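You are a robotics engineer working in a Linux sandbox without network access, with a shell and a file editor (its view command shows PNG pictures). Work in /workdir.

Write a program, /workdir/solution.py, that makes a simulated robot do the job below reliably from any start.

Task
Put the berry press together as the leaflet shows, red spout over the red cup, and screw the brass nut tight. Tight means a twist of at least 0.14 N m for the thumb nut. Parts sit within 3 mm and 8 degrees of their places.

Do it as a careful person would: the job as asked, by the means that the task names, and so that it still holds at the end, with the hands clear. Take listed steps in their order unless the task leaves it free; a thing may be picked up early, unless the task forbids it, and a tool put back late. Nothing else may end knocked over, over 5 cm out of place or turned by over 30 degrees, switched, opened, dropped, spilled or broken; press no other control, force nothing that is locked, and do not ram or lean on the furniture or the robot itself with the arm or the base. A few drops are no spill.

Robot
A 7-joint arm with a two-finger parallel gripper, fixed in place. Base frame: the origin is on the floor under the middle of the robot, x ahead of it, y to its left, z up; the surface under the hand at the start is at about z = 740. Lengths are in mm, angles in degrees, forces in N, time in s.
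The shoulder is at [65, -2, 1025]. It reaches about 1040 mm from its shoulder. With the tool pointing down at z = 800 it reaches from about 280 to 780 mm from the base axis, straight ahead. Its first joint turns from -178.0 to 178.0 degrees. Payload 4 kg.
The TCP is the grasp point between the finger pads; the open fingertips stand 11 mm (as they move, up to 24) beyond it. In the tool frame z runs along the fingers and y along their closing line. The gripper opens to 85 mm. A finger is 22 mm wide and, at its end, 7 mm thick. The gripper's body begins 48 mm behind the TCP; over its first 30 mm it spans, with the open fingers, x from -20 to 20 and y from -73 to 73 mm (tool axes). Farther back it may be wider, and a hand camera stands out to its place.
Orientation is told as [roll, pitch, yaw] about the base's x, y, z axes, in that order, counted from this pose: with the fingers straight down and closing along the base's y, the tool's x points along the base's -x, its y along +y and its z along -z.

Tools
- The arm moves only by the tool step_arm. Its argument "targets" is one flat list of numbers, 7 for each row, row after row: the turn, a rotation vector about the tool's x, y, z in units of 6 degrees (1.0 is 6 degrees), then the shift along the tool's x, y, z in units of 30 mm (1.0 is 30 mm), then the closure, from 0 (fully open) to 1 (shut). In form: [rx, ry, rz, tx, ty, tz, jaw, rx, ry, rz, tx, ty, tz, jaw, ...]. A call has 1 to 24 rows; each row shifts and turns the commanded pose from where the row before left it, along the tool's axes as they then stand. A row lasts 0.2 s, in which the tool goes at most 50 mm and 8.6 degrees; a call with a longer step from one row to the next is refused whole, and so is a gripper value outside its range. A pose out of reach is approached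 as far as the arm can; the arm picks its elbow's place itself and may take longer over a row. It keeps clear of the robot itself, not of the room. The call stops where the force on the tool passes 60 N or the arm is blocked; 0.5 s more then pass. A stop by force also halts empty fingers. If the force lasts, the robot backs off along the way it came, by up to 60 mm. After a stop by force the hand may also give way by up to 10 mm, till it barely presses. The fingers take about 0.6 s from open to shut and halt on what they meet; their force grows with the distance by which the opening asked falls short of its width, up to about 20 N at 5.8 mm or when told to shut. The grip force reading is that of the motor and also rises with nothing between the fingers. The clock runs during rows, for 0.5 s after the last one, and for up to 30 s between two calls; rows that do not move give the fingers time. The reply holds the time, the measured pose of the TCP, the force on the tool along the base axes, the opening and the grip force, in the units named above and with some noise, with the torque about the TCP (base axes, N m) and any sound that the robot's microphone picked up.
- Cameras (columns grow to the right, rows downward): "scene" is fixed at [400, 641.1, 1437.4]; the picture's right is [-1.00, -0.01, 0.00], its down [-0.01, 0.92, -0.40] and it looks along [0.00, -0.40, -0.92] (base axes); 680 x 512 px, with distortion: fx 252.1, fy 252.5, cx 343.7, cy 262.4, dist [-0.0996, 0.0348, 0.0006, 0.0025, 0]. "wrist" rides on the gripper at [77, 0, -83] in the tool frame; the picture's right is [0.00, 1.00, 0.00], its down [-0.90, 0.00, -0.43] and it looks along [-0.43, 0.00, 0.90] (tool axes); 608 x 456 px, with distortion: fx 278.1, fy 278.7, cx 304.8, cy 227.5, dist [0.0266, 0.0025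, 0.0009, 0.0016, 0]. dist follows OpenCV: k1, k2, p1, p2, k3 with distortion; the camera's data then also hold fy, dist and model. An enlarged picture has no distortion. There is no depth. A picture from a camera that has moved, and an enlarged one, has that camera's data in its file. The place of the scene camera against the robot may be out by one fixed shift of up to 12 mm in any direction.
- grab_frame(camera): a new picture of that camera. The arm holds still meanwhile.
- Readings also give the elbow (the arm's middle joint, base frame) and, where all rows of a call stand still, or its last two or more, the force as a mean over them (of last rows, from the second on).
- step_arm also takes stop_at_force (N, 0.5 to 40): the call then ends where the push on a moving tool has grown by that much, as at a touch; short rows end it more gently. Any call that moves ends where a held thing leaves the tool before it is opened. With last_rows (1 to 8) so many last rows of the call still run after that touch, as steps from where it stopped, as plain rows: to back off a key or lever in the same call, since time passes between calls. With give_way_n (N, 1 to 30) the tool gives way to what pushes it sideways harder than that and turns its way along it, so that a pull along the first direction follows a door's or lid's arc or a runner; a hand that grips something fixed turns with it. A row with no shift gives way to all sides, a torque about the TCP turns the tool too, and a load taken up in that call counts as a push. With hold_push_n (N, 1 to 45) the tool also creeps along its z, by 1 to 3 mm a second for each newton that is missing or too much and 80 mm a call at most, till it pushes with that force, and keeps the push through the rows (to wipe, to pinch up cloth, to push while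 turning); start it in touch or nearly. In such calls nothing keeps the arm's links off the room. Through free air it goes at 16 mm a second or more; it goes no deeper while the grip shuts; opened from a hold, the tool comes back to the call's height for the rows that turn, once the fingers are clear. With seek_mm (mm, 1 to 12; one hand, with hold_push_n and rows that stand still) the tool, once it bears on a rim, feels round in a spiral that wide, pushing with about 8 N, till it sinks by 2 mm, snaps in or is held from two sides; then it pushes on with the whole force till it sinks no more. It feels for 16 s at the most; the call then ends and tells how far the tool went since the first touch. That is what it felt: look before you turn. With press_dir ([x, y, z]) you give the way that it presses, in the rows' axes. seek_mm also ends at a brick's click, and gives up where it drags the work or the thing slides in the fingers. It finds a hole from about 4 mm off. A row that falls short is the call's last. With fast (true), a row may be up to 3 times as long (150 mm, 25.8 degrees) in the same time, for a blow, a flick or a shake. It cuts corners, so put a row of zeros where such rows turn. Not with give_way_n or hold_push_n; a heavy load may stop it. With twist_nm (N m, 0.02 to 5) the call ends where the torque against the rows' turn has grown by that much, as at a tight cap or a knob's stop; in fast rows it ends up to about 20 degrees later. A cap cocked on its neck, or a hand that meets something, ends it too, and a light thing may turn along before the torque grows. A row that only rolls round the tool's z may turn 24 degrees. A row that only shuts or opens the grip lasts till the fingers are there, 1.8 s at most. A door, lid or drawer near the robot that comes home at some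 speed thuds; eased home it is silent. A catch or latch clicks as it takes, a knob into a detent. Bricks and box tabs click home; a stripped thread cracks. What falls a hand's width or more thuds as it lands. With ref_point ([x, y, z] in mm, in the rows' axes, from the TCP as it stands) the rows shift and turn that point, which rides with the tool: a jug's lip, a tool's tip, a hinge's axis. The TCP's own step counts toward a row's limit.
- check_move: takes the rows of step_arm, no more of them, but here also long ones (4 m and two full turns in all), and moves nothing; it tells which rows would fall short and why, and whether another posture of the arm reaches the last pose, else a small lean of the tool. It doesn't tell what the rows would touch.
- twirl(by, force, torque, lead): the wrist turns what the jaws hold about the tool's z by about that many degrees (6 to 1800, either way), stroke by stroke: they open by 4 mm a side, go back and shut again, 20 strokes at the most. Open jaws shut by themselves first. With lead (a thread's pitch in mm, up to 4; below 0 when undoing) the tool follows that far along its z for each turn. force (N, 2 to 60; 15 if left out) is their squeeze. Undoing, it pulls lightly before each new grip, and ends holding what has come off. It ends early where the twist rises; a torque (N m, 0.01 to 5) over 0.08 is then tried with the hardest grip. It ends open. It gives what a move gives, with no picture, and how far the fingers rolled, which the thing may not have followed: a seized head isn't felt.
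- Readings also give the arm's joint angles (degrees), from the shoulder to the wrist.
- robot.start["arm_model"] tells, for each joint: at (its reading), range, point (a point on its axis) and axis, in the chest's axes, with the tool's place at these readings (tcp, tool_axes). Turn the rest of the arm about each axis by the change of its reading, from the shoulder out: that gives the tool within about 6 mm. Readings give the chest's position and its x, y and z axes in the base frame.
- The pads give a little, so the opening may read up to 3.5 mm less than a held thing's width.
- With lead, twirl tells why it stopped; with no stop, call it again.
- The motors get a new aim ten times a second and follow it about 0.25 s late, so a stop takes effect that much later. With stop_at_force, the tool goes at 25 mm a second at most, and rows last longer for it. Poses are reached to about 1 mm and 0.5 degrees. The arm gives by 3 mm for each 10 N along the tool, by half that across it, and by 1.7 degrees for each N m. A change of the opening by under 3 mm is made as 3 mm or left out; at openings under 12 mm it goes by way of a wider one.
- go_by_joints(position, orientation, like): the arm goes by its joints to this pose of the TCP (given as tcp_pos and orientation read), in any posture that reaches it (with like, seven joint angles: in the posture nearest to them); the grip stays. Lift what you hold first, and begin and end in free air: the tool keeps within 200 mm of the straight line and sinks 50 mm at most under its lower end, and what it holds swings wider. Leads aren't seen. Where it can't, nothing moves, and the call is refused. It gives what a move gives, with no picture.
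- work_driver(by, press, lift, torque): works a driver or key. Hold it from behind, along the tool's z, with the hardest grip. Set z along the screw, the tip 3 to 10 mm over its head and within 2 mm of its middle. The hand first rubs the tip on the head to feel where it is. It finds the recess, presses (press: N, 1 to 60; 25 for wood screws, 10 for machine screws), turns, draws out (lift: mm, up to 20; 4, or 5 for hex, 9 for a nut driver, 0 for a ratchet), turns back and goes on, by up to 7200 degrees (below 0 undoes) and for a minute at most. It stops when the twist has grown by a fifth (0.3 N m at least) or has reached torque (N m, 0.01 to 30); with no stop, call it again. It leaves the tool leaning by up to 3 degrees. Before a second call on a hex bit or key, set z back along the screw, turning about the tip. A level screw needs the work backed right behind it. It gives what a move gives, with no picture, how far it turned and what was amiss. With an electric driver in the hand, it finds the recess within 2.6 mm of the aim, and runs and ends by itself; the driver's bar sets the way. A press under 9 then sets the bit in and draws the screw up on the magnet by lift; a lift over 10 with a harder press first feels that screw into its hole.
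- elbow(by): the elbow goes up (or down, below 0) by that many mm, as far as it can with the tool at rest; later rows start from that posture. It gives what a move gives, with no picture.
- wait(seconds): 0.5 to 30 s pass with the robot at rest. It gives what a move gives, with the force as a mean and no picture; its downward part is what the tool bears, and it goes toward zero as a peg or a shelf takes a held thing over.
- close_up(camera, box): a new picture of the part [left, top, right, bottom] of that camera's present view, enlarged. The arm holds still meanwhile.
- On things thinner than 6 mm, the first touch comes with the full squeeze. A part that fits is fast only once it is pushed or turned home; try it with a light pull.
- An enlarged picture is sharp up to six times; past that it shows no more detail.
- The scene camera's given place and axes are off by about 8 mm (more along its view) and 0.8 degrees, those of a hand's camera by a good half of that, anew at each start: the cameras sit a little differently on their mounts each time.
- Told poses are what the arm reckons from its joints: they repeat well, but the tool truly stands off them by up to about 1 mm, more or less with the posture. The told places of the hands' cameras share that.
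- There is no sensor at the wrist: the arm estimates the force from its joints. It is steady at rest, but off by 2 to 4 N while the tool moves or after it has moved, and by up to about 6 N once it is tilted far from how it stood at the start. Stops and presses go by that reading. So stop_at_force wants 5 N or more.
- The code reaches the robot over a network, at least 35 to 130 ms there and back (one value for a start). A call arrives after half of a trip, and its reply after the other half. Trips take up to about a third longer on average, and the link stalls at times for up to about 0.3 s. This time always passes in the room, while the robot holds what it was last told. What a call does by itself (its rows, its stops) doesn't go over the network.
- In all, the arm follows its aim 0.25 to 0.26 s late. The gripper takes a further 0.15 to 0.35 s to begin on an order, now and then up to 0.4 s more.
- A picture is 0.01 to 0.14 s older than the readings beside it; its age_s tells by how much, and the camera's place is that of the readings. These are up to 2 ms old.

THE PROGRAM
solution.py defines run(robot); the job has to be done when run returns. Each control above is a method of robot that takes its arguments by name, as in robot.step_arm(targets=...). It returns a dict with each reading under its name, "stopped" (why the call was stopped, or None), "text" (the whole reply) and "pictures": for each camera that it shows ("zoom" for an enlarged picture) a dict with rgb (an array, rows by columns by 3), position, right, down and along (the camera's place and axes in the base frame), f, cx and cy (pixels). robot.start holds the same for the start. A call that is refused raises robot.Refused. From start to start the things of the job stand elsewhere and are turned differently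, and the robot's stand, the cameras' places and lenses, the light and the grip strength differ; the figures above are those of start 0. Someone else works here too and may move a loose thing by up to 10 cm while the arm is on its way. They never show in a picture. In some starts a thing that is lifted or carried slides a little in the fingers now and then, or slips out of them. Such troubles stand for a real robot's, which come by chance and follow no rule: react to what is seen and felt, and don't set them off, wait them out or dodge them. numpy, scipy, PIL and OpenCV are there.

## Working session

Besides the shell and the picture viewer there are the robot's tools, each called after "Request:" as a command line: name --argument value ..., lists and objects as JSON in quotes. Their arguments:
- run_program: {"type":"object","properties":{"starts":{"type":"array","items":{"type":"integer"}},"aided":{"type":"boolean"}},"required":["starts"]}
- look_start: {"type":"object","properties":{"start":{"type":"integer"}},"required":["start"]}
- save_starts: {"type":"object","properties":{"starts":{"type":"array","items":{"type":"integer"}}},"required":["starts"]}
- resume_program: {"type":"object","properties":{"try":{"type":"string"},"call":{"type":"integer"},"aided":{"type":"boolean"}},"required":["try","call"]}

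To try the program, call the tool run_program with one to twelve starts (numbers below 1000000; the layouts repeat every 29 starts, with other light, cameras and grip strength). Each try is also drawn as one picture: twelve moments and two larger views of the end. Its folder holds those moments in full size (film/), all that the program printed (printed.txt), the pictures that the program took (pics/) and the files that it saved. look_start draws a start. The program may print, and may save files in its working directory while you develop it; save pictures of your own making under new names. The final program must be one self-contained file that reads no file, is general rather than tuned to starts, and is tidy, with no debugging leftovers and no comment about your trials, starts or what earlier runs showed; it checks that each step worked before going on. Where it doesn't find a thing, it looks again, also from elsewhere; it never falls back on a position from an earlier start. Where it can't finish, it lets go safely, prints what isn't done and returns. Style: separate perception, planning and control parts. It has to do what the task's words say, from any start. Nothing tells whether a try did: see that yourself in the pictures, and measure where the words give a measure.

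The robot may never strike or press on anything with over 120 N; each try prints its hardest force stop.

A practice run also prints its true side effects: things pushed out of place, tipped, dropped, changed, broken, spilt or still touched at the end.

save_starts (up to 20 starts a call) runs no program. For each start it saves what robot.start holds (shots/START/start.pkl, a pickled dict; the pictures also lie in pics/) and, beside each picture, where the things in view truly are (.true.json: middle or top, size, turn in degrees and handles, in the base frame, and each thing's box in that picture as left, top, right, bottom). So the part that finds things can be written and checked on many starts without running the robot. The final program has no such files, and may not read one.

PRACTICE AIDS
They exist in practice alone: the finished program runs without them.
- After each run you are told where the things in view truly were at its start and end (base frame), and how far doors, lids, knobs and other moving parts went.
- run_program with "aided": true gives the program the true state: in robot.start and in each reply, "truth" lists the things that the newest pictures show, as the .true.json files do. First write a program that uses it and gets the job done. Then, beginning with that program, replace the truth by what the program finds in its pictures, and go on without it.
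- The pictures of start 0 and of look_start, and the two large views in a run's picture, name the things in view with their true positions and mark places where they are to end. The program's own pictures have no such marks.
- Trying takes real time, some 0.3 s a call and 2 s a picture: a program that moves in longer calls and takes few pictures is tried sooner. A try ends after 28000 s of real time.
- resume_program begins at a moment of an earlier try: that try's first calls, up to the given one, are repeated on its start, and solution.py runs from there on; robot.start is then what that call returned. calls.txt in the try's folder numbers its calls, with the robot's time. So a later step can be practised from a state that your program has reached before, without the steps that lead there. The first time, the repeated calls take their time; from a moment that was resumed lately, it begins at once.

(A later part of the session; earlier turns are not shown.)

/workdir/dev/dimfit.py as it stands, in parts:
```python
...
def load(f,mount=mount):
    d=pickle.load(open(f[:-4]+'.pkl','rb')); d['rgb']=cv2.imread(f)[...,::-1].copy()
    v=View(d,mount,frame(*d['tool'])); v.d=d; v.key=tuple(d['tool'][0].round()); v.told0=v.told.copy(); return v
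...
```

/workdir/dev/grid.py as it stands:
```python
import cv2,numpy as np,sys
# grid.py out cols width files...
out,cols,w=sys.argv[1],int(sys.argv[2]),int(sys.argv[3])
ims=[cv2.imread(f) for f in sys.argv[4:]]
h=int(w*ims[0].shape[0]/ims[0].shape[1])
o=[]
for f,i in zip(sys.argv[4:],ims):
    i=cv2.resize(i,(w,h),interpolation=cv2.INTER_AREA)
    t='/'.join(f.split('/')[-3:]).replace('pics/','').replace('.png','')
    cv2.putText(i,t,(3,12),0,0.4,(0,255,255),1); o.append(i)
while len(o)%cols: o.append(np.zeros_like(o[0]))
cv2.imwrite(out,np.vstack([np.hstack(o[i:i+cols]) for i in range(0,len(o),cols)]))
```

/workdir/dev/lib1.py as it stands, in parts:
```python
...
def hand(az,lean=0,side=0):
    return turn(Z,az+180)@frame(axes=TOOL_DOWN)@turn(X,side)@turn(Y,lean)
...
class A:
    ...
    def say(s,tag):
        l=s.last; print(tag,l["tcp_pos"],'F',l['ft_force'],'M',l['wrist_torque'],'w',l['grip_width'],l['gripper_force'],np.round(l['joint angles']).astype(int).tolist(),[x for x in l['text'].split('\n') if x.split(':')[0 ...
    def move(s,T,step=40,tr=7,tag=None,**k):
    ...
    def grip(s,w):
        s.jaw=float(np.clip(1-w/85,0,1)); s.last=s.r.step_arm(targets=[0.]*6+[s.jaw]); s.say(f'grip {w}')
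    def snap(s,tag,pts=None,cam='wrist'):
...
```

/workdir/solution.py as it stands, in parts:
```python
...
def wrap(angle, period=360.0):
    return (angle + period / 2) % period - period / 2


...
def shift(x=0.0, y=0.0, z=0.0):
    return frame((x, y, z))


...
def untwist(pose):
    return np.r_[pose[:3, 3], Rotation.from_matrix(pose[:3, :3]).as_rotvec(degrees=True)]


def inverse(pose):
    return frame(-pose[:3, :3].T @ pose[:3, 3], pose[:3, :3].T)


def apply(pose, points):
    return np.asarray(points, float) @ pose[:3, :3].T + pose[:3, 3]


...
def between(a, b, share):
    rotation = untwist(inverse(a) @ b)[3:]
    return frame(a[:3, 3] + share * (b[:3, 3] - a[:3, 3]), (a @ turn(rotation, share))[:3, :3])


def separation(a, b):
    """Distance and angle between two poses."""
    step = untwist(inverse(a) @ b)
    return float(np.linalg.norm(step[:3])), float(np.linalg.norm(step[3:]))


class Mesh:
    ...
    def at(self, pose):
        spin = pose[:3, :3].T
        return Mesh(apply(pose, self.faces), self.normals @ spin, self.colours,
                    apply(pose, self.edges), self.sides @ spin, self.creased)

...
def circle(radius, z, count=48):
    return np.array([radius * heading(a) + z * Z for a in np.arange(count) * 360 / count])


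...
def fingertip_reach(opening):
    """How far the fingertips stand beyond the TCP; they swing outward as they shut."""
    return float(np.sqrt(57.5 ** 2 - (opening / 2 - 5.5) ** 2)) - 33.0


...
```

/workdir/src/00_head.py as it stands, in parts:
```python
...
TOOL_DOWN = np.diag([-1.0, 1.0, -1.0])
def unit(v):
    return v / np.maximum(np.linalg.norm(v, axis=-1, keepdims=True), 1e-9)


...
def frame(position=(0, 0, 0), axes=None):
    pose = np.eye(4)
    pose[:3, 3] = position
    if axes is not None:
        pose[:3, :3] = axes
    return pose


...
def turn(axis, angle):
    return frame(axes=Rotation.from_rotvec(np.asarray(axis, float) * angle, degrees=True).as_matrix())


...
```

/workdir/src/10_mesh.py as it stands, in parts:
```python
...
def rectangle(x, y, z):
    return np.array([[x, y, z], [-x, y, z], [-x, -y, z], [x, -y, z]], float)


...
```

```bash
cd /workdir
cat > dev/e6.py <<'EOF'
def arc(a,poses,jaws,**k):
    P=[a.T]+poses; rows=[]
    for p,q,j in zip(P,P[1:],jaws):
        u=untwist(inverse(p)@q); rows+=list(u[3:]/6)+list(u[:3]/30)+[j]
    a.last=a.r.step_arm(targets=[float(x) for x in rows],**k)
def run(robot):
    a=A(robot,0.5); a.last=robot.wait(seconds=0.5); a.say('begin')
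    pts=apply(shift(456.6,532.1,950),circle(30,0))
    z=220.7; n=0
    T=lambda phi,z: shift(456.6,532.2,740+z+11.5)@hand(53+phi,12)@shift(z=4-fingertip_reach(29))
    a.move(T(45,z)); 
    for i in range(30):
        a.move(T(45,z)); a.last=robot.step_arm(targets=[0]*6+[1]); m0=a.last['wrist_torque'][2]
        arc(a,[T(45-7.5*k,z-1.25*k/48) for k in range(1,13)],[1]*12,twist_nm=0.2)
        phi=wrap(a.last['orientation'][2]+180-53); l=a.last
        print(i,round(z,1),round(phi),m0,l['wrist_torque'][2],l['ft_force'],l['grip_width'],(l['stopped'] or '')[:50])
        z-=1.25*(45-phi)/360
        a.last=robot.step_arm(targets=[0]*6+[0.5])
        if l['stopped']: n+=1
        if n==4: break
    a.snap('tw',pts)
    a.move(T(20,z)); a.last=robot.step_arm(targets=[0]*6+[1])
    for k in range(1,11):
        arc(a,[T(20-2*k,z)]*4,[1]*4); print(a.last['orientation'][2],a.last['wrist_torque'][2])
    a.grip(45); a.snap('tw',pts)
EOF
cat src/00* src/1* src/2* dev/lib1.py dev/e6.py > solution.py
```

```text
(no output)
```

Request:
resume_program --try "011_start0" --call 186 --aided true

```text
start 0: the program ran to its end; ended at 468 s after 93 calls; force stops 0; side effects: none; picture: runs/014_start0/film.png
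truly, at the start (base frame, mm): berry press foot middle [456.0, 532.0, 854.0], turned -40.0 degrees; pulp cup middle [252.0, 440.0, 769.0], turned -169.0 degrees; juice cup middle [422.0, 171.0, 769.0], turned -15.0 degrees; press bowl middle [239.0, 788.0, 773.0], turned 43.0 degrees; cone sieve middle [134.0, 593.0, 774.0], turned -71.0 degrees; auger middle [483.0, 274.0, 806.0], turned -42.0 degrees; hopper middle [627.0, 327.0, 755.0], turned -90.0 degrees; berry press crank middle [365.0, 348.0, 762.0], turned -113.0 degrees; thumb nut middle [581.0, 184.0, 749.0], turned 152.0 degrees; green hood middle [57.0, 750.0, 765.0], turned -45.0 degrees; drying board middle [500.0, 260.0, 763.0], turned -42.0 degrees
truly, at the end (base frame, mm): berry press foot middle [456.0, 532.0, 854.0], turned -40.0 degrees; pulp cup middle [386.0, 590.0, 785.0], turned -152.0 degrees; juice cup middle [526.0, 475.0, 785.0], turned -20.0 degrees; press bowl middle [455.0, 534.0, 857.0], turned -40.0 degrees; cone sieve middle [456.0, 532.0, 874.0], turned -85.0 degrees; auger middle [456.0, 532.0, 898.0], turned -39.0 degrees; hopper middle [456.0, 532.0, 916.0], turned -68.0 degrees; berry press crank middle [490.0, 505.0, 957.0], turned -39.0 degrees; thumb nut middle [456.0, 532.0, 965.0], turned 149.0 degrees; leaflet middle [601.0, 673.0, 873.0], turned -44.0 degrees; drying board middle [500.0, 260.0, 763.0], turned -41.0 degrees
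begin [456.7, 532.2, 989.2] F [2.6, 2.5, -1.8] M [-0.26, 0.38, -0.08] w 45.2 0.0 [48, 59, -30, 24, 25, 99, -7] []
0 220.7 -45 0.07 -0.15 [4.6, 4.2, -2.4] 29.2 
1 220.4 -45 0.03 -0.04 [0.8, 1.0, 3.3] 28.8 
2 220.1 -45 0.13 -0.1 [3.3, 5.1, -1.8] 28.8 
3 219.8 -45 -0.06 -0.05 [1.9, 3.3, -1.9] 28.8 
4 219.4 -45 0.05 -0.16 [3.9, 2.6, 0.1] 28.8 
5 219.1 -45 -0.03 -0.05 [0.7, -0.7, -0.8] 28.8 
6 218.8 -45 -0.05 -0.24 [4.4, 1.9, -1.3] 28.8 
7 218.5 -45 0.02 -0.24 [1.0, -0.2, 1.9] 28.8 
8 218.2 -45 0.1 -0.16 [1.4, 2.1, 1.9] 28.8 
9 217.9 11 -0.08 -0.04 [0.5, 1.1, 0.6] 28.8 stopped in row 6: the torque grew by the amount as
10 217.8 -45 0.09 -0.19 [2.1, 5.0, 0.7] 29.2 
11 217.5 -45 0.03 0.07 [2.6, -0.3, -1.8] 29.2 
12 217.1 -45 0.03 -0.27 [1.2, 3.1, 0.2] 29.2 
13 216.8 18 -0.09 0.01 [-1.5, 2.2, -2.3] 29.2 stopped in row 5: the torque grew by the amount as
14 216.7 10 0.01 -0.18 [0.8, 2.1, -0.7] 29.2 stopped in row 6: the torque grew by the amount as
15 216.6 -45 0.16 -0.31 [0.9, 2.7, 0.9] 29.2 
16 216.3 -45 0.13 0.02 [0.1, 4.7, -0.1] 29.2 
17 216.0 -45 0.04 0.06 [1.4, 0.7, -3.3] 29.2 
18 215.7 28 -0.03 0.16 [2.1, 2.6, -1.4] 29.2 stopped in row 3: the torque grew by the amount as
-109.0 0.07
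-110.9 0.02
-112.8 0.03
-115.2 0.02
-117.0 0.01
-119.1 -0.03
-121.0 -0.02
-123.1 0.03
-125.1 0.03
-126.9 0.01
grip 45 [454.1, 528.7, 986.3] F [-0.1, 3.2, -0.6] M [-0.19, 0.12, -0.03] w 44.8 0.0 [44, 44, -21, 55, 16, 71, -9] []
```

```bash
cd /workdir; tail -1 runs/014_start0/calls.txt; python3 - <<'EOF'
s=open('dev/e6.py').read()
s=s[:s.index('def run')]+'''
def run(robot):
    a=A(robot,0.5); a.last=robot.wait(seconds=0.5); a.say('begin')
    pts=apply(shift(456.6,532.1,950),circle(30,0))
    z=215.5; n=0
    T=lambda phi,z: shift(456.6,532.2,740+z+11.5)@hand(53+phi,12)@shift(z=4-fingertip_reach(29))
    for i in range(8):
        a.move(T(45,z)); a.last=robot.step_arm(targets=[0]*6+[1]); m=[a.last['wrist_torque'][2]]
        for j in range(4):
            arc(a,[T(45-7.5*k,z) for k in range(3*j+1,3*j+4)],[1]*3); m.append(a.last['wrist_torque'][2])
        l=a.last
        a.last=robot.step_arm(targets=[0]*6+[0.5])
        print(i,m,a.last['wrist_torque'][2],l['ft_force'],l['grip_width'],[(t['centre'][2],t['yaw']) for t in robot.grab_frame(camera='wrist')['truth'] if t['name'] in('thumb nut','berry press crank','berry press foot')])
        z=max(z-.31,214.4)
    for i in range(3):
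        a.move(T(15,z)); a.last=robot.twirl(by=30,force=15,torque=0.25,lead=1.25); a.say('tw')
'''
open('dev/e6.py','w').write(s)
EOF
cat src/00* src/1* src/2* dev/lib1.py dev/e6.py > solution.py
```

```text
279 468.3 s close_up
```

Request:
resume_program --try "014_start0" --call 279 --aided true

```text
start 0: the program ran to its end; ended at 595 s after 71 calls; force stops 0; side effects: none; picture: runs/015_start0/film.png
truly, at the start (base frame, mm): berry press foot middle [456.0, 532.0, 854.0], turned -40.0 degrees; pulp cup middle [252.0, 440.0, 769.0], turned -169.0 degrees; juice cup middle [422.0, 171.0, 769.0], turned -15.0 degrees; press bowl middle [239.0, 788.0, 773.0], turned 43.0 degrees; cone sieve middle [134.0, 593.0, 774.0], turned -71.0 degrees; auger middle [483.0, 274.0, 806.0], turned -42.0 degrees; hopper middle [627.0, 327.0, 755.0], turned -90.0 degrees; berry press crank middle [365.0, 348.0, 762.0], turned -113.0 degrees; thumb nut middle [581.0, 184.0, 749.0], turned 152.0 degrees; green hood middle [57.0, 750.0, 765.0], turned -45.0 degrees; drying board middle [500.0, 260.0, 763.0], turned -42.0 degrees
truly, at the end (base frame, mm): berry press foot middle [456.0, 532.0, 854.0], turned -40.0 degrees; pulp cup middle [387.0, 590.0, 785.0], turned -152.0 degrees; juice cup middle [525.0, 474.0, 785.0], turned -20.0 degrees; press bowl middle [455.0, 533.0, 857.0], turned -40.0 degrees; cone sieve middle [455.0, 531.0, 874.0], turned -86.0 degrees; auger middle [456.0, 532.0, 898.0], turned -68.0 degrees; hopper middle [456.0, 532.0, 916.0], turned -68.0 degrees; berry press crank middle [473.0, 492.0, 957.0], turned -68.0 degrees; thumb nut middle [456.0, 532.0, 964.0], turned -175.0 degrees; leaflet middle [601.0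, 673.0, 873.0], turned -44.0 degrees
begin [454.2, 528.6, 986.4] F [-0.1, 3.1, -0.6] M [-0.18, 0.11, -0.03] w 44.8 0.0 [44, 44, -21, 55, 16, 71, -9] []
None err [-1.   1.9 -2.5] 0.26 [456.2, 530.0, 983.9] F [1.5, 0.5, -0.8] M [0.14, 0.38, 0.19] w 42.0 0.0 [37, 50, -33, 48, 17, 78, 38] []
0 [0.12, 0.06, -0.2, -0.14, -0.33] -0.37 [6.1, 4.7, -5.0] 29.2 [(854.0, -40.0), (957.0, -39.0), (965.0, 67.0)]
None err [-3.4 -0.8  4.4] 0.26 [453.8, 527.3, 990.4] F [0.4, 0.4, -0.8] M [0.32, 0.22, -0.15] w 42.4 0.1 [37, 49, -32, 49, 16, 78, 38] []
1 [-0.14, -0.01, 0.24, -0.08, -0.25] -0.17 [3.0, -0.5, 14.7] 28.8 [(854.0, -40.0), (957.0, -39.0), (964.0, -22.0)]
None err [ -2.5  -0.  -11.1] 0.79 [454.7, 528.1, 974.6] F [0.9, 1.0, -2.5] M [0.33, 0.21, -0.19] w 42.4 0.2 [38, 50, -31, 49, 15, 77, 39] []
2 [-0.18, 0.04, -0.17, -0.11, -0.15] -0.28 [-0.3, -1.0, -4.8] 28.8 [(854.0, -40.0), (957.0, -68.0), (964.0, -112.0)]
3 [-0.03, 0.01, 0.03, -0.01, -0.12] -0.06 [4.6, -3.5, -0.5] 29.2 [(854.0, -40.0), (958.0, -68.0), (964.0, -176.0)]
None err [-2.5  2.5  0.9] 0.65 [454.7, 530.6, 986.2] F [1.2, 2.1, -1.2] M [-0.09, 0.39, -0.05] w 42.8 0.0 [39, 49, -29, 47, 13, 78, 40] ['stops so far: 1']
4 [-0.05, 0.0, 0.05, 0.15, -0.17] -0.16 [4.0, -0.5, -0.6] 29.2 [(854.0, -40.0), (957.0, -68.0), (964.0, -176.0)]
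5 [0.06, 0.08, 0.14, -0.04, -0.14] -0.09 [1.2, -2.3, 1.7] 29.2 [(854.0, -40.0), (957.0, -68.0), (964.0, -175.0)]
6 [0.02, -0.03, 0.1, 0.05, -0.24] -0.13 [3.5, 1.4, -0.2] 29.2 [(854.0, -40.0), (957.0, -68.0), (964.0, -175.0)]
7 [-0.06, 0.11, 0.11, 0.08, -0.31] -0.3 [2.4, -2.0, 0.1] 29.2 [(854.0, -40.0), (958.0, -68.0), (964.0, -175.0)]
tw [455.3, 528.0, 985.2] F [0.4, 3.7, -2.1] M [-0.09, 0.1, -0.11] w 44.8 0.1 [44, 44, -17, 55, 10, 71, 4] ['stops so far: 1', 'fingers rolled: 2.0', 'strokes: 2', 'stopped: the twist at the wrist rose to the torque asked for']
tw [455.2, 528.1, 985.3] F [1.4, 3.0, 1.2] M [-0.14, 0.27, -0.11] w 44.4 0.1 [44, 44, -17, 55, 10, 71, 5] ['stops so far: 1', 'fingers rolled: 2.0', 'strokes: 2', 'stopped: the twist at the wrist rose to the torque asked for']
tw [455.4, 528.3, 985.4] F [0.8, 1.5, 1.0] M [0.02, 0.36, 0.05] w 44.4 0.0 [44, 44, -17, 55, 10, 71, 5] ['stops so far: 1', 'fingers rolled: 2.0', 'strokes: 2', 'stopped: the twist at the wrist rose to the torque asked for']
```

```bash
cd /workdir; tail -1 runs/015_start0/calls.txt; python3 - <<'EOF'
s=open('dev/e6.py').read()
s=s[:s.index('def run')]+'''
def run(robot):
    a=A(robot,0.5); a.last=robot.wait(seconds=0.5); a.say('begin')
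    z=214.5
    T=lambda phi,z,l=12: shift(456.6,532.2,740+z+11.5)@hand(53+phi,l)@shift(z=4-fingertip_reach(29))
    for tq in (0.3,0.4,0.5,0.7):
        a.move(T(15,z)); a.last=robot.twirl(by=30,force=15,torque=tq,lead=1.25); print(tq,a.last['fingers rolled'],a.last['strokes'],a.last['stopped'],[(t['centre'][2],t['yaw']) for t in robot.grab_frame(camera='wrist')['truth'] if t['name'] in('thumb nut','berry press crank','berry press foot')])
    a.move(T(0,z+60)); a.last=robot.wait(seconds=2)
    C=a.T
    def go(G,n):
        nonlocal C
        P=[between(C,G,i/n) for i in range(n+1)]; rows=[]
        for p,q in zip(P,P[1:]):
            u=untwist(inverse(p)@q); rows+=list(u[3:]/6)+list(u[:3]/30)+[.5]
        a.last=robot.step_arm(targets=[float(x) for x in rows]); C=G; e=(a.T-G)[:3,3].round(1); r=round(separation(a.T,G)[1],2)
        a.last=robot.wait(seconds=1); print(n,e,r,'later',(a.T-G)[:3,3].round(1),round(separation(a.T,G)[1],2),round(a.last['joint angles'][2]))
    for i in range(8): go(T(45*(-1)**i,z+60),13)
    for i in range(8): go(shift(3*(i%2),0,0)@T(0,z+60),8 if i==0 else 1)
    for i in range(6): go(shift(-150*(i%2),-200*(i%2),0)@T(0,z+60),8)
'''
open('dev/e6.py','w').write(s)
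EOF
cat src/00* src/1* src/2* dev/lib1.py dev/e6.py > solution.py
```

```text
350 595.2 s twirl
```

Request:
resume_program --try "015_start0" --call 350 --aided true

```text
start 0: the program ran to its end; ended at 723 s after 59 calls; force stops 0; side effects: none; picture: runs/016_start0/film.png
truly, at the start (base frame, mm): berry press foot middle [456.0, 532.0, 854.0], turned -40.0 degrees; pulp cup middle [252.0, 440.0, 769.0], turned -169.0 degrees; juice cup middle [422.0, 171.0, 769.0], turned -15.0 degrees; press bowl middle [239.0, 788.0, 773.0], turned 43.0 degrees; cone sieve middle [134.0, 593.0, 774.0], turned -71.0 degrees; auger middle [483.0, 274.0, 806.0], turned -42.0 degrees; hopper middle [627.0, 327.0, 755.0], turned -90.0 degrees; berry press crank middle [365.0, 348.0, 762.0], turned -113.0 degrees; thumb nut middle [581.0, 184.0, 749.0], turned 152.0 degrees; green hood middle [57.0, 750.0, 765.0], turned -45.0 degrees; drying board middle [500.0, 260.0, 763.0], turned -42.0 degrees
truly, at the end (base frame, mm): berry press foot middle [456.0, 532.0, 854.0], turned -40.0 degrees; pulp cup middle [387.0, 590.0, 785.0], turned -152.0 degrees; juice cup middle [525.0, 474.0, 785.0], turned -20.0 degrees; press bowl middle [455.0, 533.0, 857.0], turned -40.0 degrees; cone sieve middle [455.0, 531.0, 874.0], turned -86.0 degrees; auger middle [456.0, 532.0, 898.0], turned -68.0 degrees; hopper middle [456.0, 532.0, 916.0], turned -68.0 degrees; berry press crank middle [472.0, 492.0, 957.0], turned -68.0 degrees; thumb nut middle [456.0, 532.0, 964.0], turned -175.0 degrees; drying board middle [500.0, 260.0, 763.0], turned -41.0 degrees
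begin [455.3, 528.2, 985.1] F [0.9, 1.5, 0.9] M [0.02, 0.36, 0.05] w 44.4 0.0 [44, 44, -17, 55, 10, 71, 5] ['stops so far: 1']
0.3 30.0 2 None [(854.0, -40.0), (957.0, -68.0), (964.0, -175.0)]
0.4 30.0 1 None [(854.0, -40.0), (957.0, -68.0), (964.0, -175.0)]
0.5 30.0 1 None [(854.0, -40.0), (957.0, -68.0), (964.0, -175.0)]
0.7 30.0 1 None [(854.0, -40.0), (957.0, -68.0), (964.0, -175.0)]
13 [ 0.7 -0.   0.3] 0.44 later [0.4 0.1 0.1] 0.44 -24
13 [-0.3 -0.4  0.5] 0.22 later [-0.1 -0.3  0. ] 0.31 0
13 [ 0.3 -0.1 -0.5] 0.26 later [ 0.2 -0.  -0.4] 0.44 -23
13 [ 0.1 -0.  -0.3] 0.36 later [ 0.2 -0.2 -0.2] 0.22 1
13 [ 0.   0.1 -1.2] 0.25 later [0.3 0.3 0.1] 0.31 -23
13 [ 0.1 -0.2 -0.7] 0.36 later [-0.1 -0.2 -0.5] 0.14 1
13 [ 0.2  0.6 -0.7] 0.35 later [ 0.2  0.5 -0.6] 0.33 -22
13 [-0.   0.8 -1. ] 0.39 later [ 0.1  0.5 -0.6] 0.32 2
8 [-0.1 -0.  -0.8] 0.41 later [-0.   0.1 -0.5] 0.47 -10
1 [ 0.7  0.2 -0.2] 0.47 later [0.5 0.2 0.1] 0.47 -10
1 [0.3 0.1 0.3] 0.47 later [0.4 0.1 0. ] 0.47 -10
1 [ 0.7  0.4 -0.3] 0.48 later [0.5 0.4 0. ] 0.47 -10
1 [0.2 0.1 0.3] 0.47 later [0.3 0.1 0.1] 0.47 -10
1 [ 0.2  0.5 -0.8] 0.48 later [ 0.1  0.5 -0.5] 0.47 -10
1 [0.5 0.2 0.2] 0.47 later [ 0.7  0.2 -0.1] 0.47 -10
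1 [ 0.6  0.6 -0.8] 0.48 later [ 0.5  0.6 -0.4] 0.47 -10
8 [ 0.3  0.7 -0.1] 0.47 later [ 0.4  0.7 -0.2] 0.47 -10
8 [ 0.3  1.  -0.7] 0.39 later [ 0.4  1.  -0.7] 0.39 -14
8 [0.2 0.3 0.7] 0.23 later [0.2 0.4 0.2] 0.2 -11
8 [ 0.1  0.6 -0.9] 0.2 later [ 0.1  0.6 -0.7] 0.2 -15
8 [ 0.3  0.2 -0.6] 0.2 later [ 0.3  0.3 -0.6] 0.2 -12
8 [ 0.6 -0.  -0.4] 0.23 later [ 0.4 -0.1 -0.3] 0.2 -16
```

```bash
cd /workdir
python3 - <<'EOF'
import json,pickle,numpy as np
import matplotlib
EOF
python3 - <<'EOF'
import json,pickle,numpy as np,cv2
ims=[]
for s in range(15):
    d={}
    for c in ('wrist','scene'):
        for t in json.load(open(f'/workdir/shots/{s}/pics/000_{c}.true.json'))['things']: d[t['name']]=t
    st=pickle.load(open(f'/workdir/shots/{s}/start.pkl','rb'))
    im=np.full((380,380,3),255,np.uint8); P=lambda x,y:(int(40+(x+100)*.3),int(340-(y+200)*.3))
    cv2.circle(im,P(60,0),4,(0,0,0),-1); cv2.circle(im,P(60,0),int(700*.3),(200,200,200)); cv2.drawMarker(im,P(*st['tcp_pos'][:2]),(0,0,255))
    for n,t in d.items():
        if 'size' not in t: continue
        b=cv2.boxPoints(((t['centre'][0],t['centre'][1]),tuple(t['size'][:2]),t['yaw']))
        cv2.polylines(im,[np.array([P(*p) for p in b])],True,(150,0,0)); cv2.putText(im,n.split()[-1][:3] if 'cup' not in n else n[0]+'c',P(*t['centre'][:2]),0,.35,(0,100,0))
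    cv2.putText(im,f"{s} z{st['tcp_pos'][2]:.0f}",(5,15),0,.5,(0,0,0)); cv2.rectangle(im,(0,0),(379,379),(0,0,0)); ims.append(im)
cv2.imwrite('/workdir/view/lay.png',np.vstack([np.hstack(ims[i:i+5]) for i in (0,5,10)]))
print(st['arm_model'])
EOF
cat dev/e1.py | head -50; ls runs/003_start3; cat runs/003_start3/printed.txt | head -30
```

```text
{'at': [94.92, 21.73, -2.05, 80.83, 0.87, 77.53, 83.12], 'range': [[-175.0, 175.0], [-126.0, 126.0], [-175.0, 175.0], [2.0, 145.0], [-175.0, 175.0], [-117.0, 117.0], [-175.0, 175.0]], 'point': [[60.0, 0.0, -128.4], [65.4, 0.5, 0.0], [65.0, 78.6, 195.4], [52.0, 155.4, 391.0], [20.9, 356.6, 345.8], [8.2, 459.2, 322.8], [8.3, 459.0, 155.3]], 'axis': [[0.0, 0.0, 1.0], [-0.9963, -0.0857, 0.0], [0.0317, -0.3688, -0.929], [-0.9928, -0.1188, 0.0133], [0.1188, -0.9689, 0.2172], [-0.9925, -0.1221, -0.0015], [-0.0016, 0.001, 1.0]], 'slides': [False, False, False, False, False, False, False], 'tcp': [8.5, 458.9, 13.3], 'tool_axes': [[-1.0, -0.0022, -0.0016], [-0.0022, 1.0, -0.001], [0.0016, -0.001, -1.0]]}
def run(robot):
    a=Arm(robot); T={t['name']:t for t in robot.start['truth']}
    print(tool(0,25.47)@CAX)
    def view(n,X,yaw,off,dist,size):
        p,R=look_pose(X,yaw,off,dist)
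        q,_=a.pose()
        a.move([p[0],p[1],max(p[2],1010)],R)
        a.move(p,R)
        a.snap(n)
        h=278*size/dist/2
        a.snap(n+'_z',[305-h*4/3,228-h,305+h*4/3,228+h])
        a.move([p[0],p[1],max(p[2],1010)],R)
    for n,k,size in (('pulp cup','cup',100),('cone sieve','sieve',115),('press bowl','bowl',190),('berry press crank','crank',130),('auger','auger',140),('hopper','hopper',140),('thumb nut','nut',50)):
        X=T[n]['centre']
        view(k,X,45,0,260,size)
        view(k,X,45,55,260,size)
    X=T['berry press foot']['centre']
    view('foot',[X[0],X[1],820],45,0,380,300)
    view('foot',[X[0],X[1],850],45,55,330,270)
calls.txt
film
film.png
pics
printed.txt
solution.py
{'name': 'auger', 'centre': [359.0, 258.0, 794.0], 'size': [61.0, 58.0, 108.0], 'yaw': -124.0, 'tilt': 0, 'foot_top_z': [740.0, 848.0]}
{'name': 'thumb nut', 'centre': [569.0, 166.0, 754.0], 'size': [29.0, 29.0, 19.0], 'yaw': -45.0, 'tilt': 90, 'foot_top_z': [740.0, 769.0]}Traceback (most recent call last):
  File "<stdin>", line 2, in <module>
ModuleNotFoundError: No module named 'matplotlib'
```

View /workdir/view/lay.png

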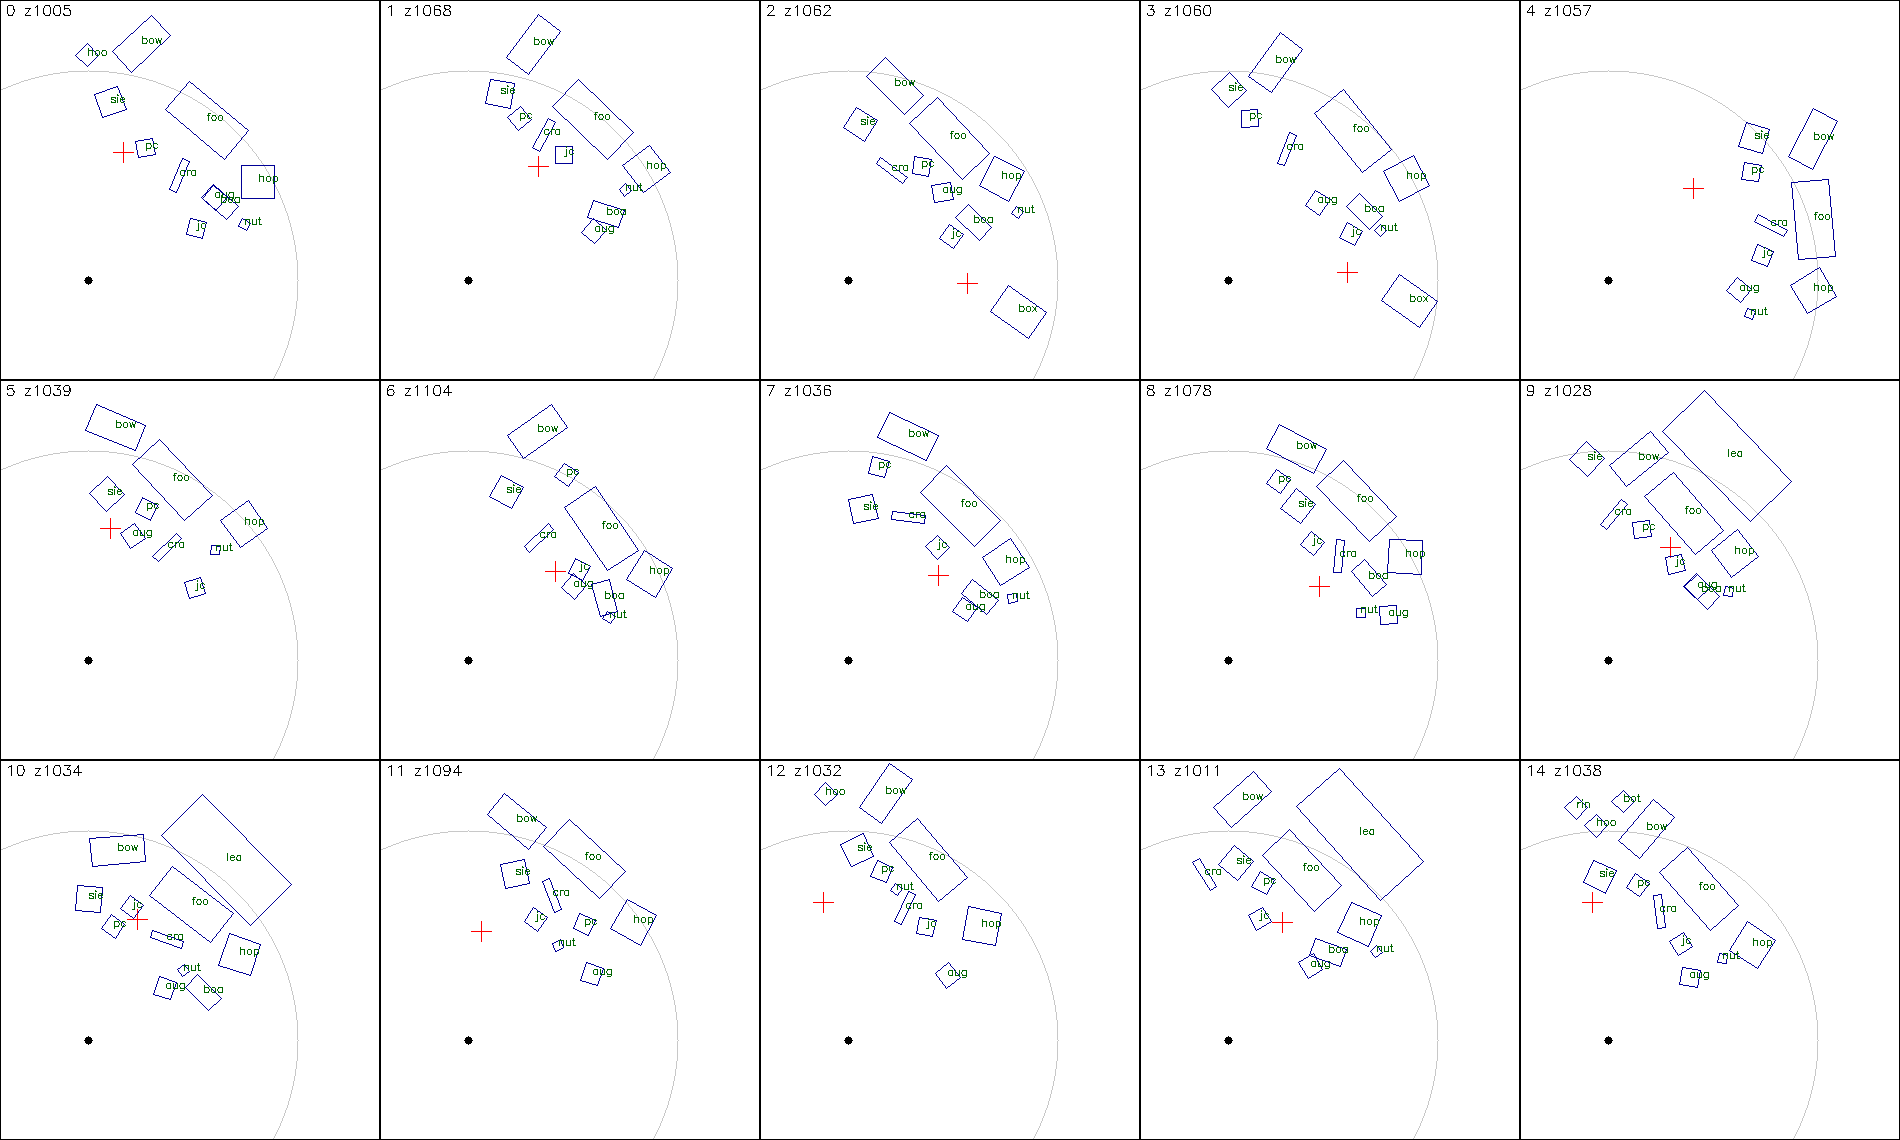

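```bash
cd /workdir; ls runs/003_start3/pics runs/003_start6/pics; cat runs/003_start6/pics/*001*.json | head -40; python3 dev/grid.py view/g.png 3 608 shots/{1,4,7,9,11,13}/pics/000_wrist.png; cat dev/dimfit.py | head -30
```

```text
runs/003_start3/pics:
000_scene.json
000_scene.png
000_wrist.json
000_wrist.png
001_zoom.json
001_zoom.png
002_zoom.json
002_zoom.png

runs/003_start6/pics:
000_scene.json
000_scene.png
000_wrist.json
000_wrist.png
001_zoom.json
001_zoom.png
002_zoom.json
002_zoom.png
{"position": [223.9, 642.1, 1437.9], "right": [-0.894, -0.4481, 0.0], "down": [-0.412, 0.822, -0.3931], "along": [0.1761, -0.3514, -0.9195], "f": 1718.8, "cx": 326.9, "cy": 574.0, "age_s": 0.034}import pickle,glob,sys
for f in ('00_head','10_mesh','20_view'): exec(open(f'src/{f}.py').read())
GREEN,RED,CREAM,CLEAR,DARK,STEEL,BRASS,WOOD,MESH=range(9)
mount=np.eye(4); SH={}
try: mount[:]=pickle.load(open('dev/mount0.pkl','rb'))
except: pass
def load(f,mount=mount):
    d=pickle.load(open(f[:-4]+'.pkl','rb')); d['rgb']=cv2.imread(f)[...,::-1].copy()
    v=View(d,mount,frame(*d['tool'])); v.d=d; v.key=tuple(d['tool'][0].round()); v.told0=v.told.copy(); return v
def overlay(v,mesh,pose,col=(255,0,255)):
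    im=cv2.resize(v.rgb[...,::-1],None,fx=1.5,fy=1.5,interpolation=cv2.INTER_CUBIC)
    p,w=visible_edges(mesh,pose,v,900)
    for u in (v.project(apply(pose,p))+0.5)*1.5-0.5: im[int(round(u[1])):int(round(u[1]))+2,int(round(u[0])):int(round(u[0]))+2]=col
    return im
def dimfit(build,P,pose,views,free,fit_mount=False,sched=(4,3,2,1.5,1,0.7,0.5,0.4,0.3,0.3),prior=1.0,posefree=(0,1,5)):
    P=dict(P); P0=dict(P)
    for s in sched:
        mesh=build(P); A=[];b=[]
        dm=[build({**P,k:P[k]+0.01}) for k in free]
        keys=sorted({v.key for v in views})
        for v in views:
            pts,ways=visible_edges(mesh,pose,v,900)
            if not len(pts): continue
            e0=mesh.edges[:,0]; d=mesh.edges[:,1]-e0; L=np.maximum((d*d).sum(1),1e-9)
            t=np.clip(np.einsum('pek,ek->pe',pts[:,None]-e0,d)/L,0,1)
            i=np.argmin(np.linalg.norm(pts[:,None]-e0-t[...,None]*d,axis=2),1); t=t[np.arange(len(i)),i][:,None]
            px,n=edge_normals(v,pose,pts,ways); sc=v.scale(pose[:3,3]); sg=max(s*sc,1.0)
            off,w=edge_candidates(v,px,n,2.5*sg)
            w=w*np.exp(-0.5*(off/sg)**2); k=w.argmax(1); r=off[np.arange(len(k)),k]; w=w.max(1)
            J=[]
```

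View /workdir/view/g.png

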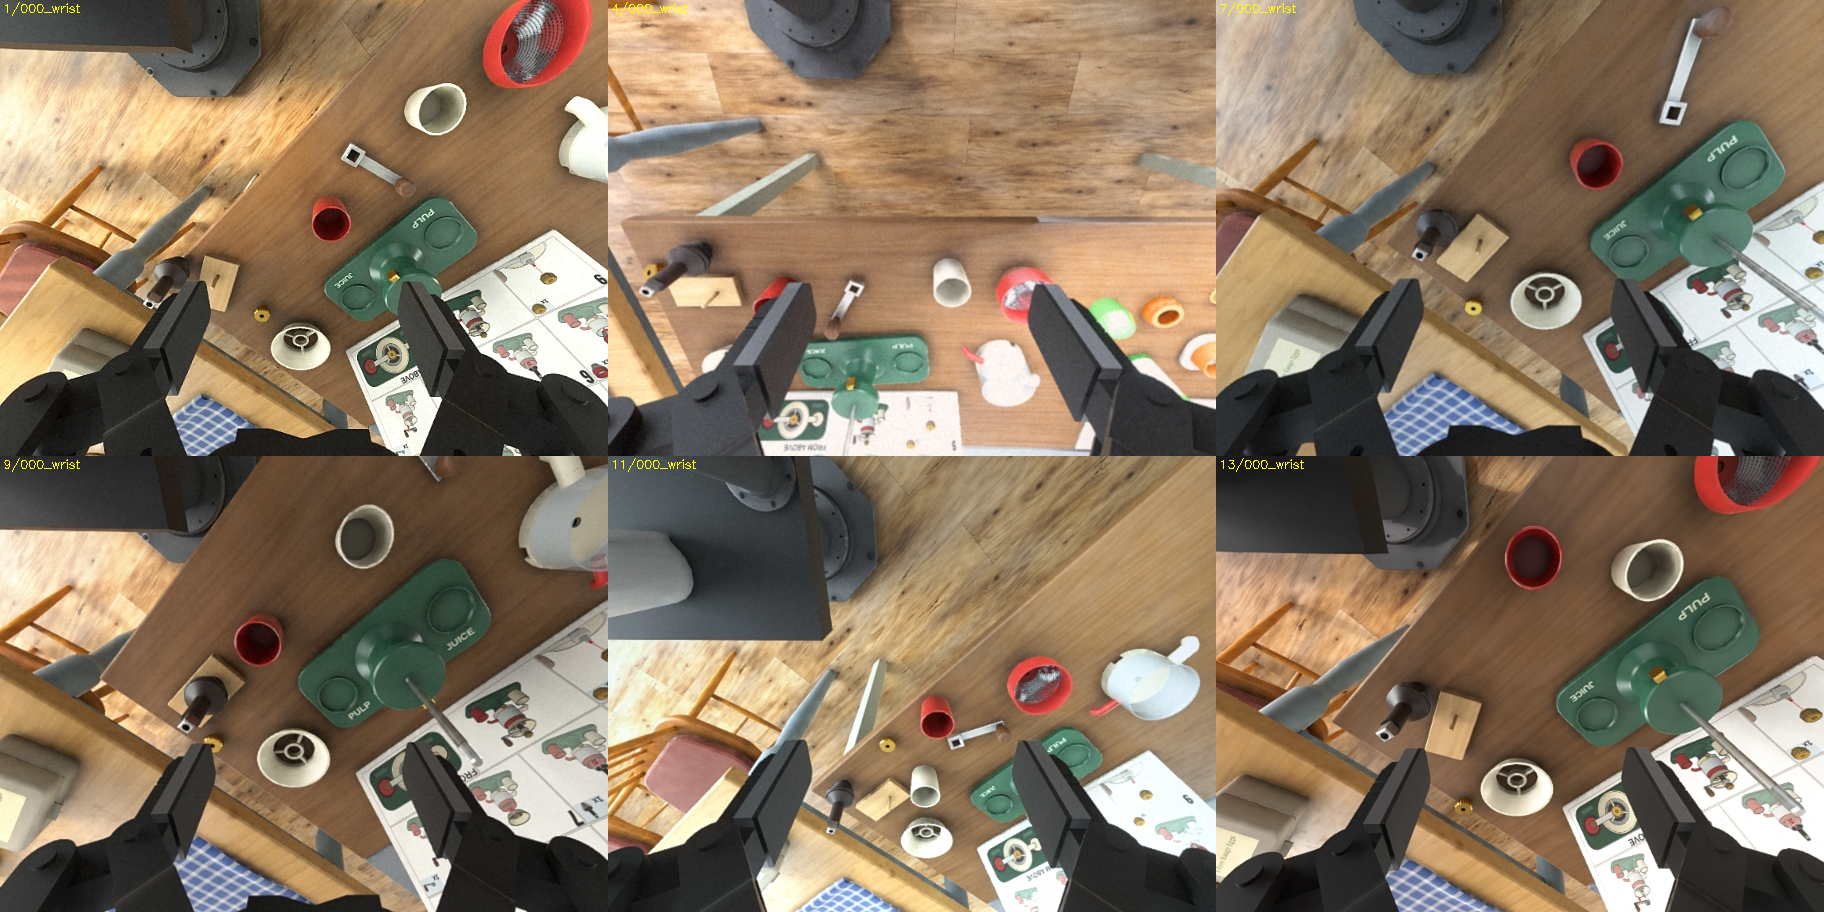

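```bash
cd /workdir; cat > src/40_reach.py <<'EOF'


# ======================================================================================
# Planning
# ======================================================================================

def hand(facing, lean=0.0, side=0.0):
    """A downward tool with its camera towards the bearing `facing`, leaning back from there by `lean`."""
    return turn(Z, facing + 180) @ frame(axes=TOOL_DOWN) @ turn(X, side) @ turn(Y, lean)


def at_height(pose, z):
    return shift(z=z - pose[2, 3]) @ pose


class Kinematics:
    """The arm's reach, with its elbow up and its wrist unwound."""

    MARGINS = np.array([15, 8, 0, 14, 40, 6, 20])

    def __init__(self, start):
        model = start["arm_model"]
        chest = frame(start["chest position"], np.array(start["chest axes"], float).T)
        self.rest = np.array(model["at"], float)
        self.limits = np.array(model["range"], float)
        self.points = apply(chest, model["point"])
        self.axes = unit(np.array(model["axis"], float) @ chest[:3, :3].T)
        self.tool = tool_pose(start)
        self.column = frame(self.points[0] * (1, 1, 0))

    def forward(self, joints):
        """The tool's pose, and a point on and the direction of each joint's axis."""
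        spins = Rotation.from_rotvec(self.axes * np.radians(joints - self.rest)[:, None]).as_matrix()
        pose, points, axes = np.eye(4), [], []
        for point, axis, spin in zip(self.points, self.axes, spins):
            points.append(apply(pose, point))
            axes.append(pose[:3, :3] @ axis)
            pose = pose @ frame(point - spin @ point, spin)
        return pose @ self.tool, np.array(points), np.array(axes)

    def posture(self, tool):
        """Joint angles that reach the pose with some travel to spare, or None."""
        joints = np.array([self.bearing(tool @ shift(z=-300)), 30, 0, 70, 0, 60, 0], float)
        spin = Rotation.from_matrix((inverse(self.forward(joints)[0]) @ tool)[:3, :3]).as_quat()
        joints[6] = -wrap(2 * np.degrees(np.arctan2(spin[2], spin[3])))
        low, high = self.limits[:, 0] + self.MARGINS, self.limits[:, 1] - self.MARGINS
        for _ in range(30):
            pose, points, axes = self.forward(joints)
            error = np.r_[(tool - pose)[:3, 3], 300 * Rotation.from_matrix((tool @ inverse(pose))[:3, :3]).as_rotvec()]
            if np.linalg.norm(error) < 0.5:
                return joints
            slopes = np.vstack([np.cross(axes, pose[:3, 3] - points).T, 300 * axes.T])
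            slopes[:, 2] *= 0.1
            step = slopes.T @ np.linalg.solve(slopes @ slopes.T + 50 * np.eye(6), error)
            joints = np.clip(joints + np.degrees(step) * min(1, 0.5 / np.abs(step).max()), low, high)
        return None

    def bearing(self, pose):
        return bearing((pose - self.column)[:3, 3])

    def radius(self, pose):
        return float(np.linalg.norm((pose - self.column)[:2, 3]))

    def polar(self, angle, radius, z):
        return self.column @ turn(Z, angle) @ shift(radius, 0, z)

    def sweep(self, start, goal):
        """Poses that lead round the arm's column to the goal without winding up the wrist."""
        def describe(pose):
            spin = untwist(inverse(hand(self.bearing(pose), 25)) @ pose)[3:]
            return np.r_[self.bearing(pose), self.radius(pose), pose[2, 3], spin]
        count = 2 + int(max(separation(start, goal)[0] / 40, np.linalg.norm((describe(goal) - describe(start))[3:]) / 7))
        return [self.polar(*way[:3]) @ hand(0, 25) @ turn(way[3:], 1)
                for way in np.linspace(describe(start), describe(goal), count)[1:]]
EOF
cat > src/60_arm.py <<'EOF'


# ======================================================================================
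# Control
# ======================================================================================

class Mishap(Exception):
    """A step went wrong in a way that another attempt may mend."""


class Arm:
    """Moves the tool and the jaws, keeping track of the commanded pose `aim`."""

    def __init__(self, robot):
        self.robot, self.reading = robot, robot.start
        self.reach = Kinematics(robot.start)
        self.aim = self.tool
        self.closure = 0.0

    @property
    def tool(self):
        return tool_pose(self.reading)

    @property
    def opening(self):
        return self.reading["grip_width"]

    def rows(self, poses, pace):
        """The rows that lead through the poses, `pace` mm at a time, each with the pose it ends at."""
        steps, last = [], self.aim
        for pose in poses:
            distance, angle = separation(last, pose)
            count = int(max(distance / pace, angle / 8.4)) + 1
            legs = [between(last, pose, k / count) for k in range(count + 1)]
            for a, b in zip(legs, legs[1:]):
                step = untwist(inverse(a) @ b)
                steps.append((np.r_[step[3:] / 6, step[:3] / 30, self.closure].tolist(), b))
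            last = pose
        return steps

    def follow(self, poses, pace=45.0, **options):
        """Goes through the poses; tells whether it came to the last one without a stop."""
        steps = self.rows(poses, pace)
        for first in range(0, len(steps), 24):
            rows, ends = zip(*steps[first:first + 24])
            self.reading = self.robot.step_arm(targets=sum(rows, []), **options)
            if self.reading["stopped"] or "out of reach" in self.reading["text"]:
                self.aim = self.tool
                return False
            self.aim = ends[-1]
        return True

    def unwind(self, goal):
        """Goes by the joints, through free air, into the plain posture at the goal."""
        like = self.reach.posture(goal)
        angles = Rotation.from_matrix(goal[:3, :3] @ TOOL_DOWN).as_euler("xyz", degrees=True)
        self.reading = self.robot.go_by_joints(position=goal[:3, 3].tolist(), orientation=angles.tolist(), like=like.tolist())
        self.aim = self.tool
EOF
cat >> src/00_head.py <<'EOF'


def tool_pose(reading):
    spin = Rotation.from_euler("xyz", reading["orientation"], degrees=True)
    return frame(reading["tcp_pos"], spin.as_matrix() @ TOOL_DOWN)
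EOF
cat > dev/e7.py <<'EOF'


import json
def run(robot):
    a=Arm(robot); K=a.reach; truth={t['name']:t for t in robot.start['truth']}
    b=K.bearing(frame(truth['berry press foot']['centre']))
    def snap():
        r=robot.grab_frame(camera='wrist'); truth.update({t['name']:t for t in r['truth']})
    a.follow([at_height(a.aim,max(1090,a.aim[2,3]))])
    a.unwind(K.polar(K.bearing(a.tool),480,1090)@hand(0,25)); snap(); out=[round(a.reading['time'])]
    for db,r,f,l in [(30,640,45,15),(18,600,-75,35),(0,620,0,15),(-18,560,75,35),(-30,560,-45,15),(-35,380,25,35),(0,380,0,35),(35,420,-25,35)]:
        G=K.polar(b+db,r,1070)@hand(f,l); ok=a.follow(K.sweep(a.aim,G)); snap()
        q=K.posture(G); out.append((ok,round(separation(a.tool,G)[0],1),None if q is None else int(np.abs(q-a.reading['joint angles']).max())))
    print(out)
    json.dump(truth,open('truth.json','w'))
EOF
cat src/00* src/1* src/40* src/60* dev/e7.py > solution.py
```

```text
(no output)
```

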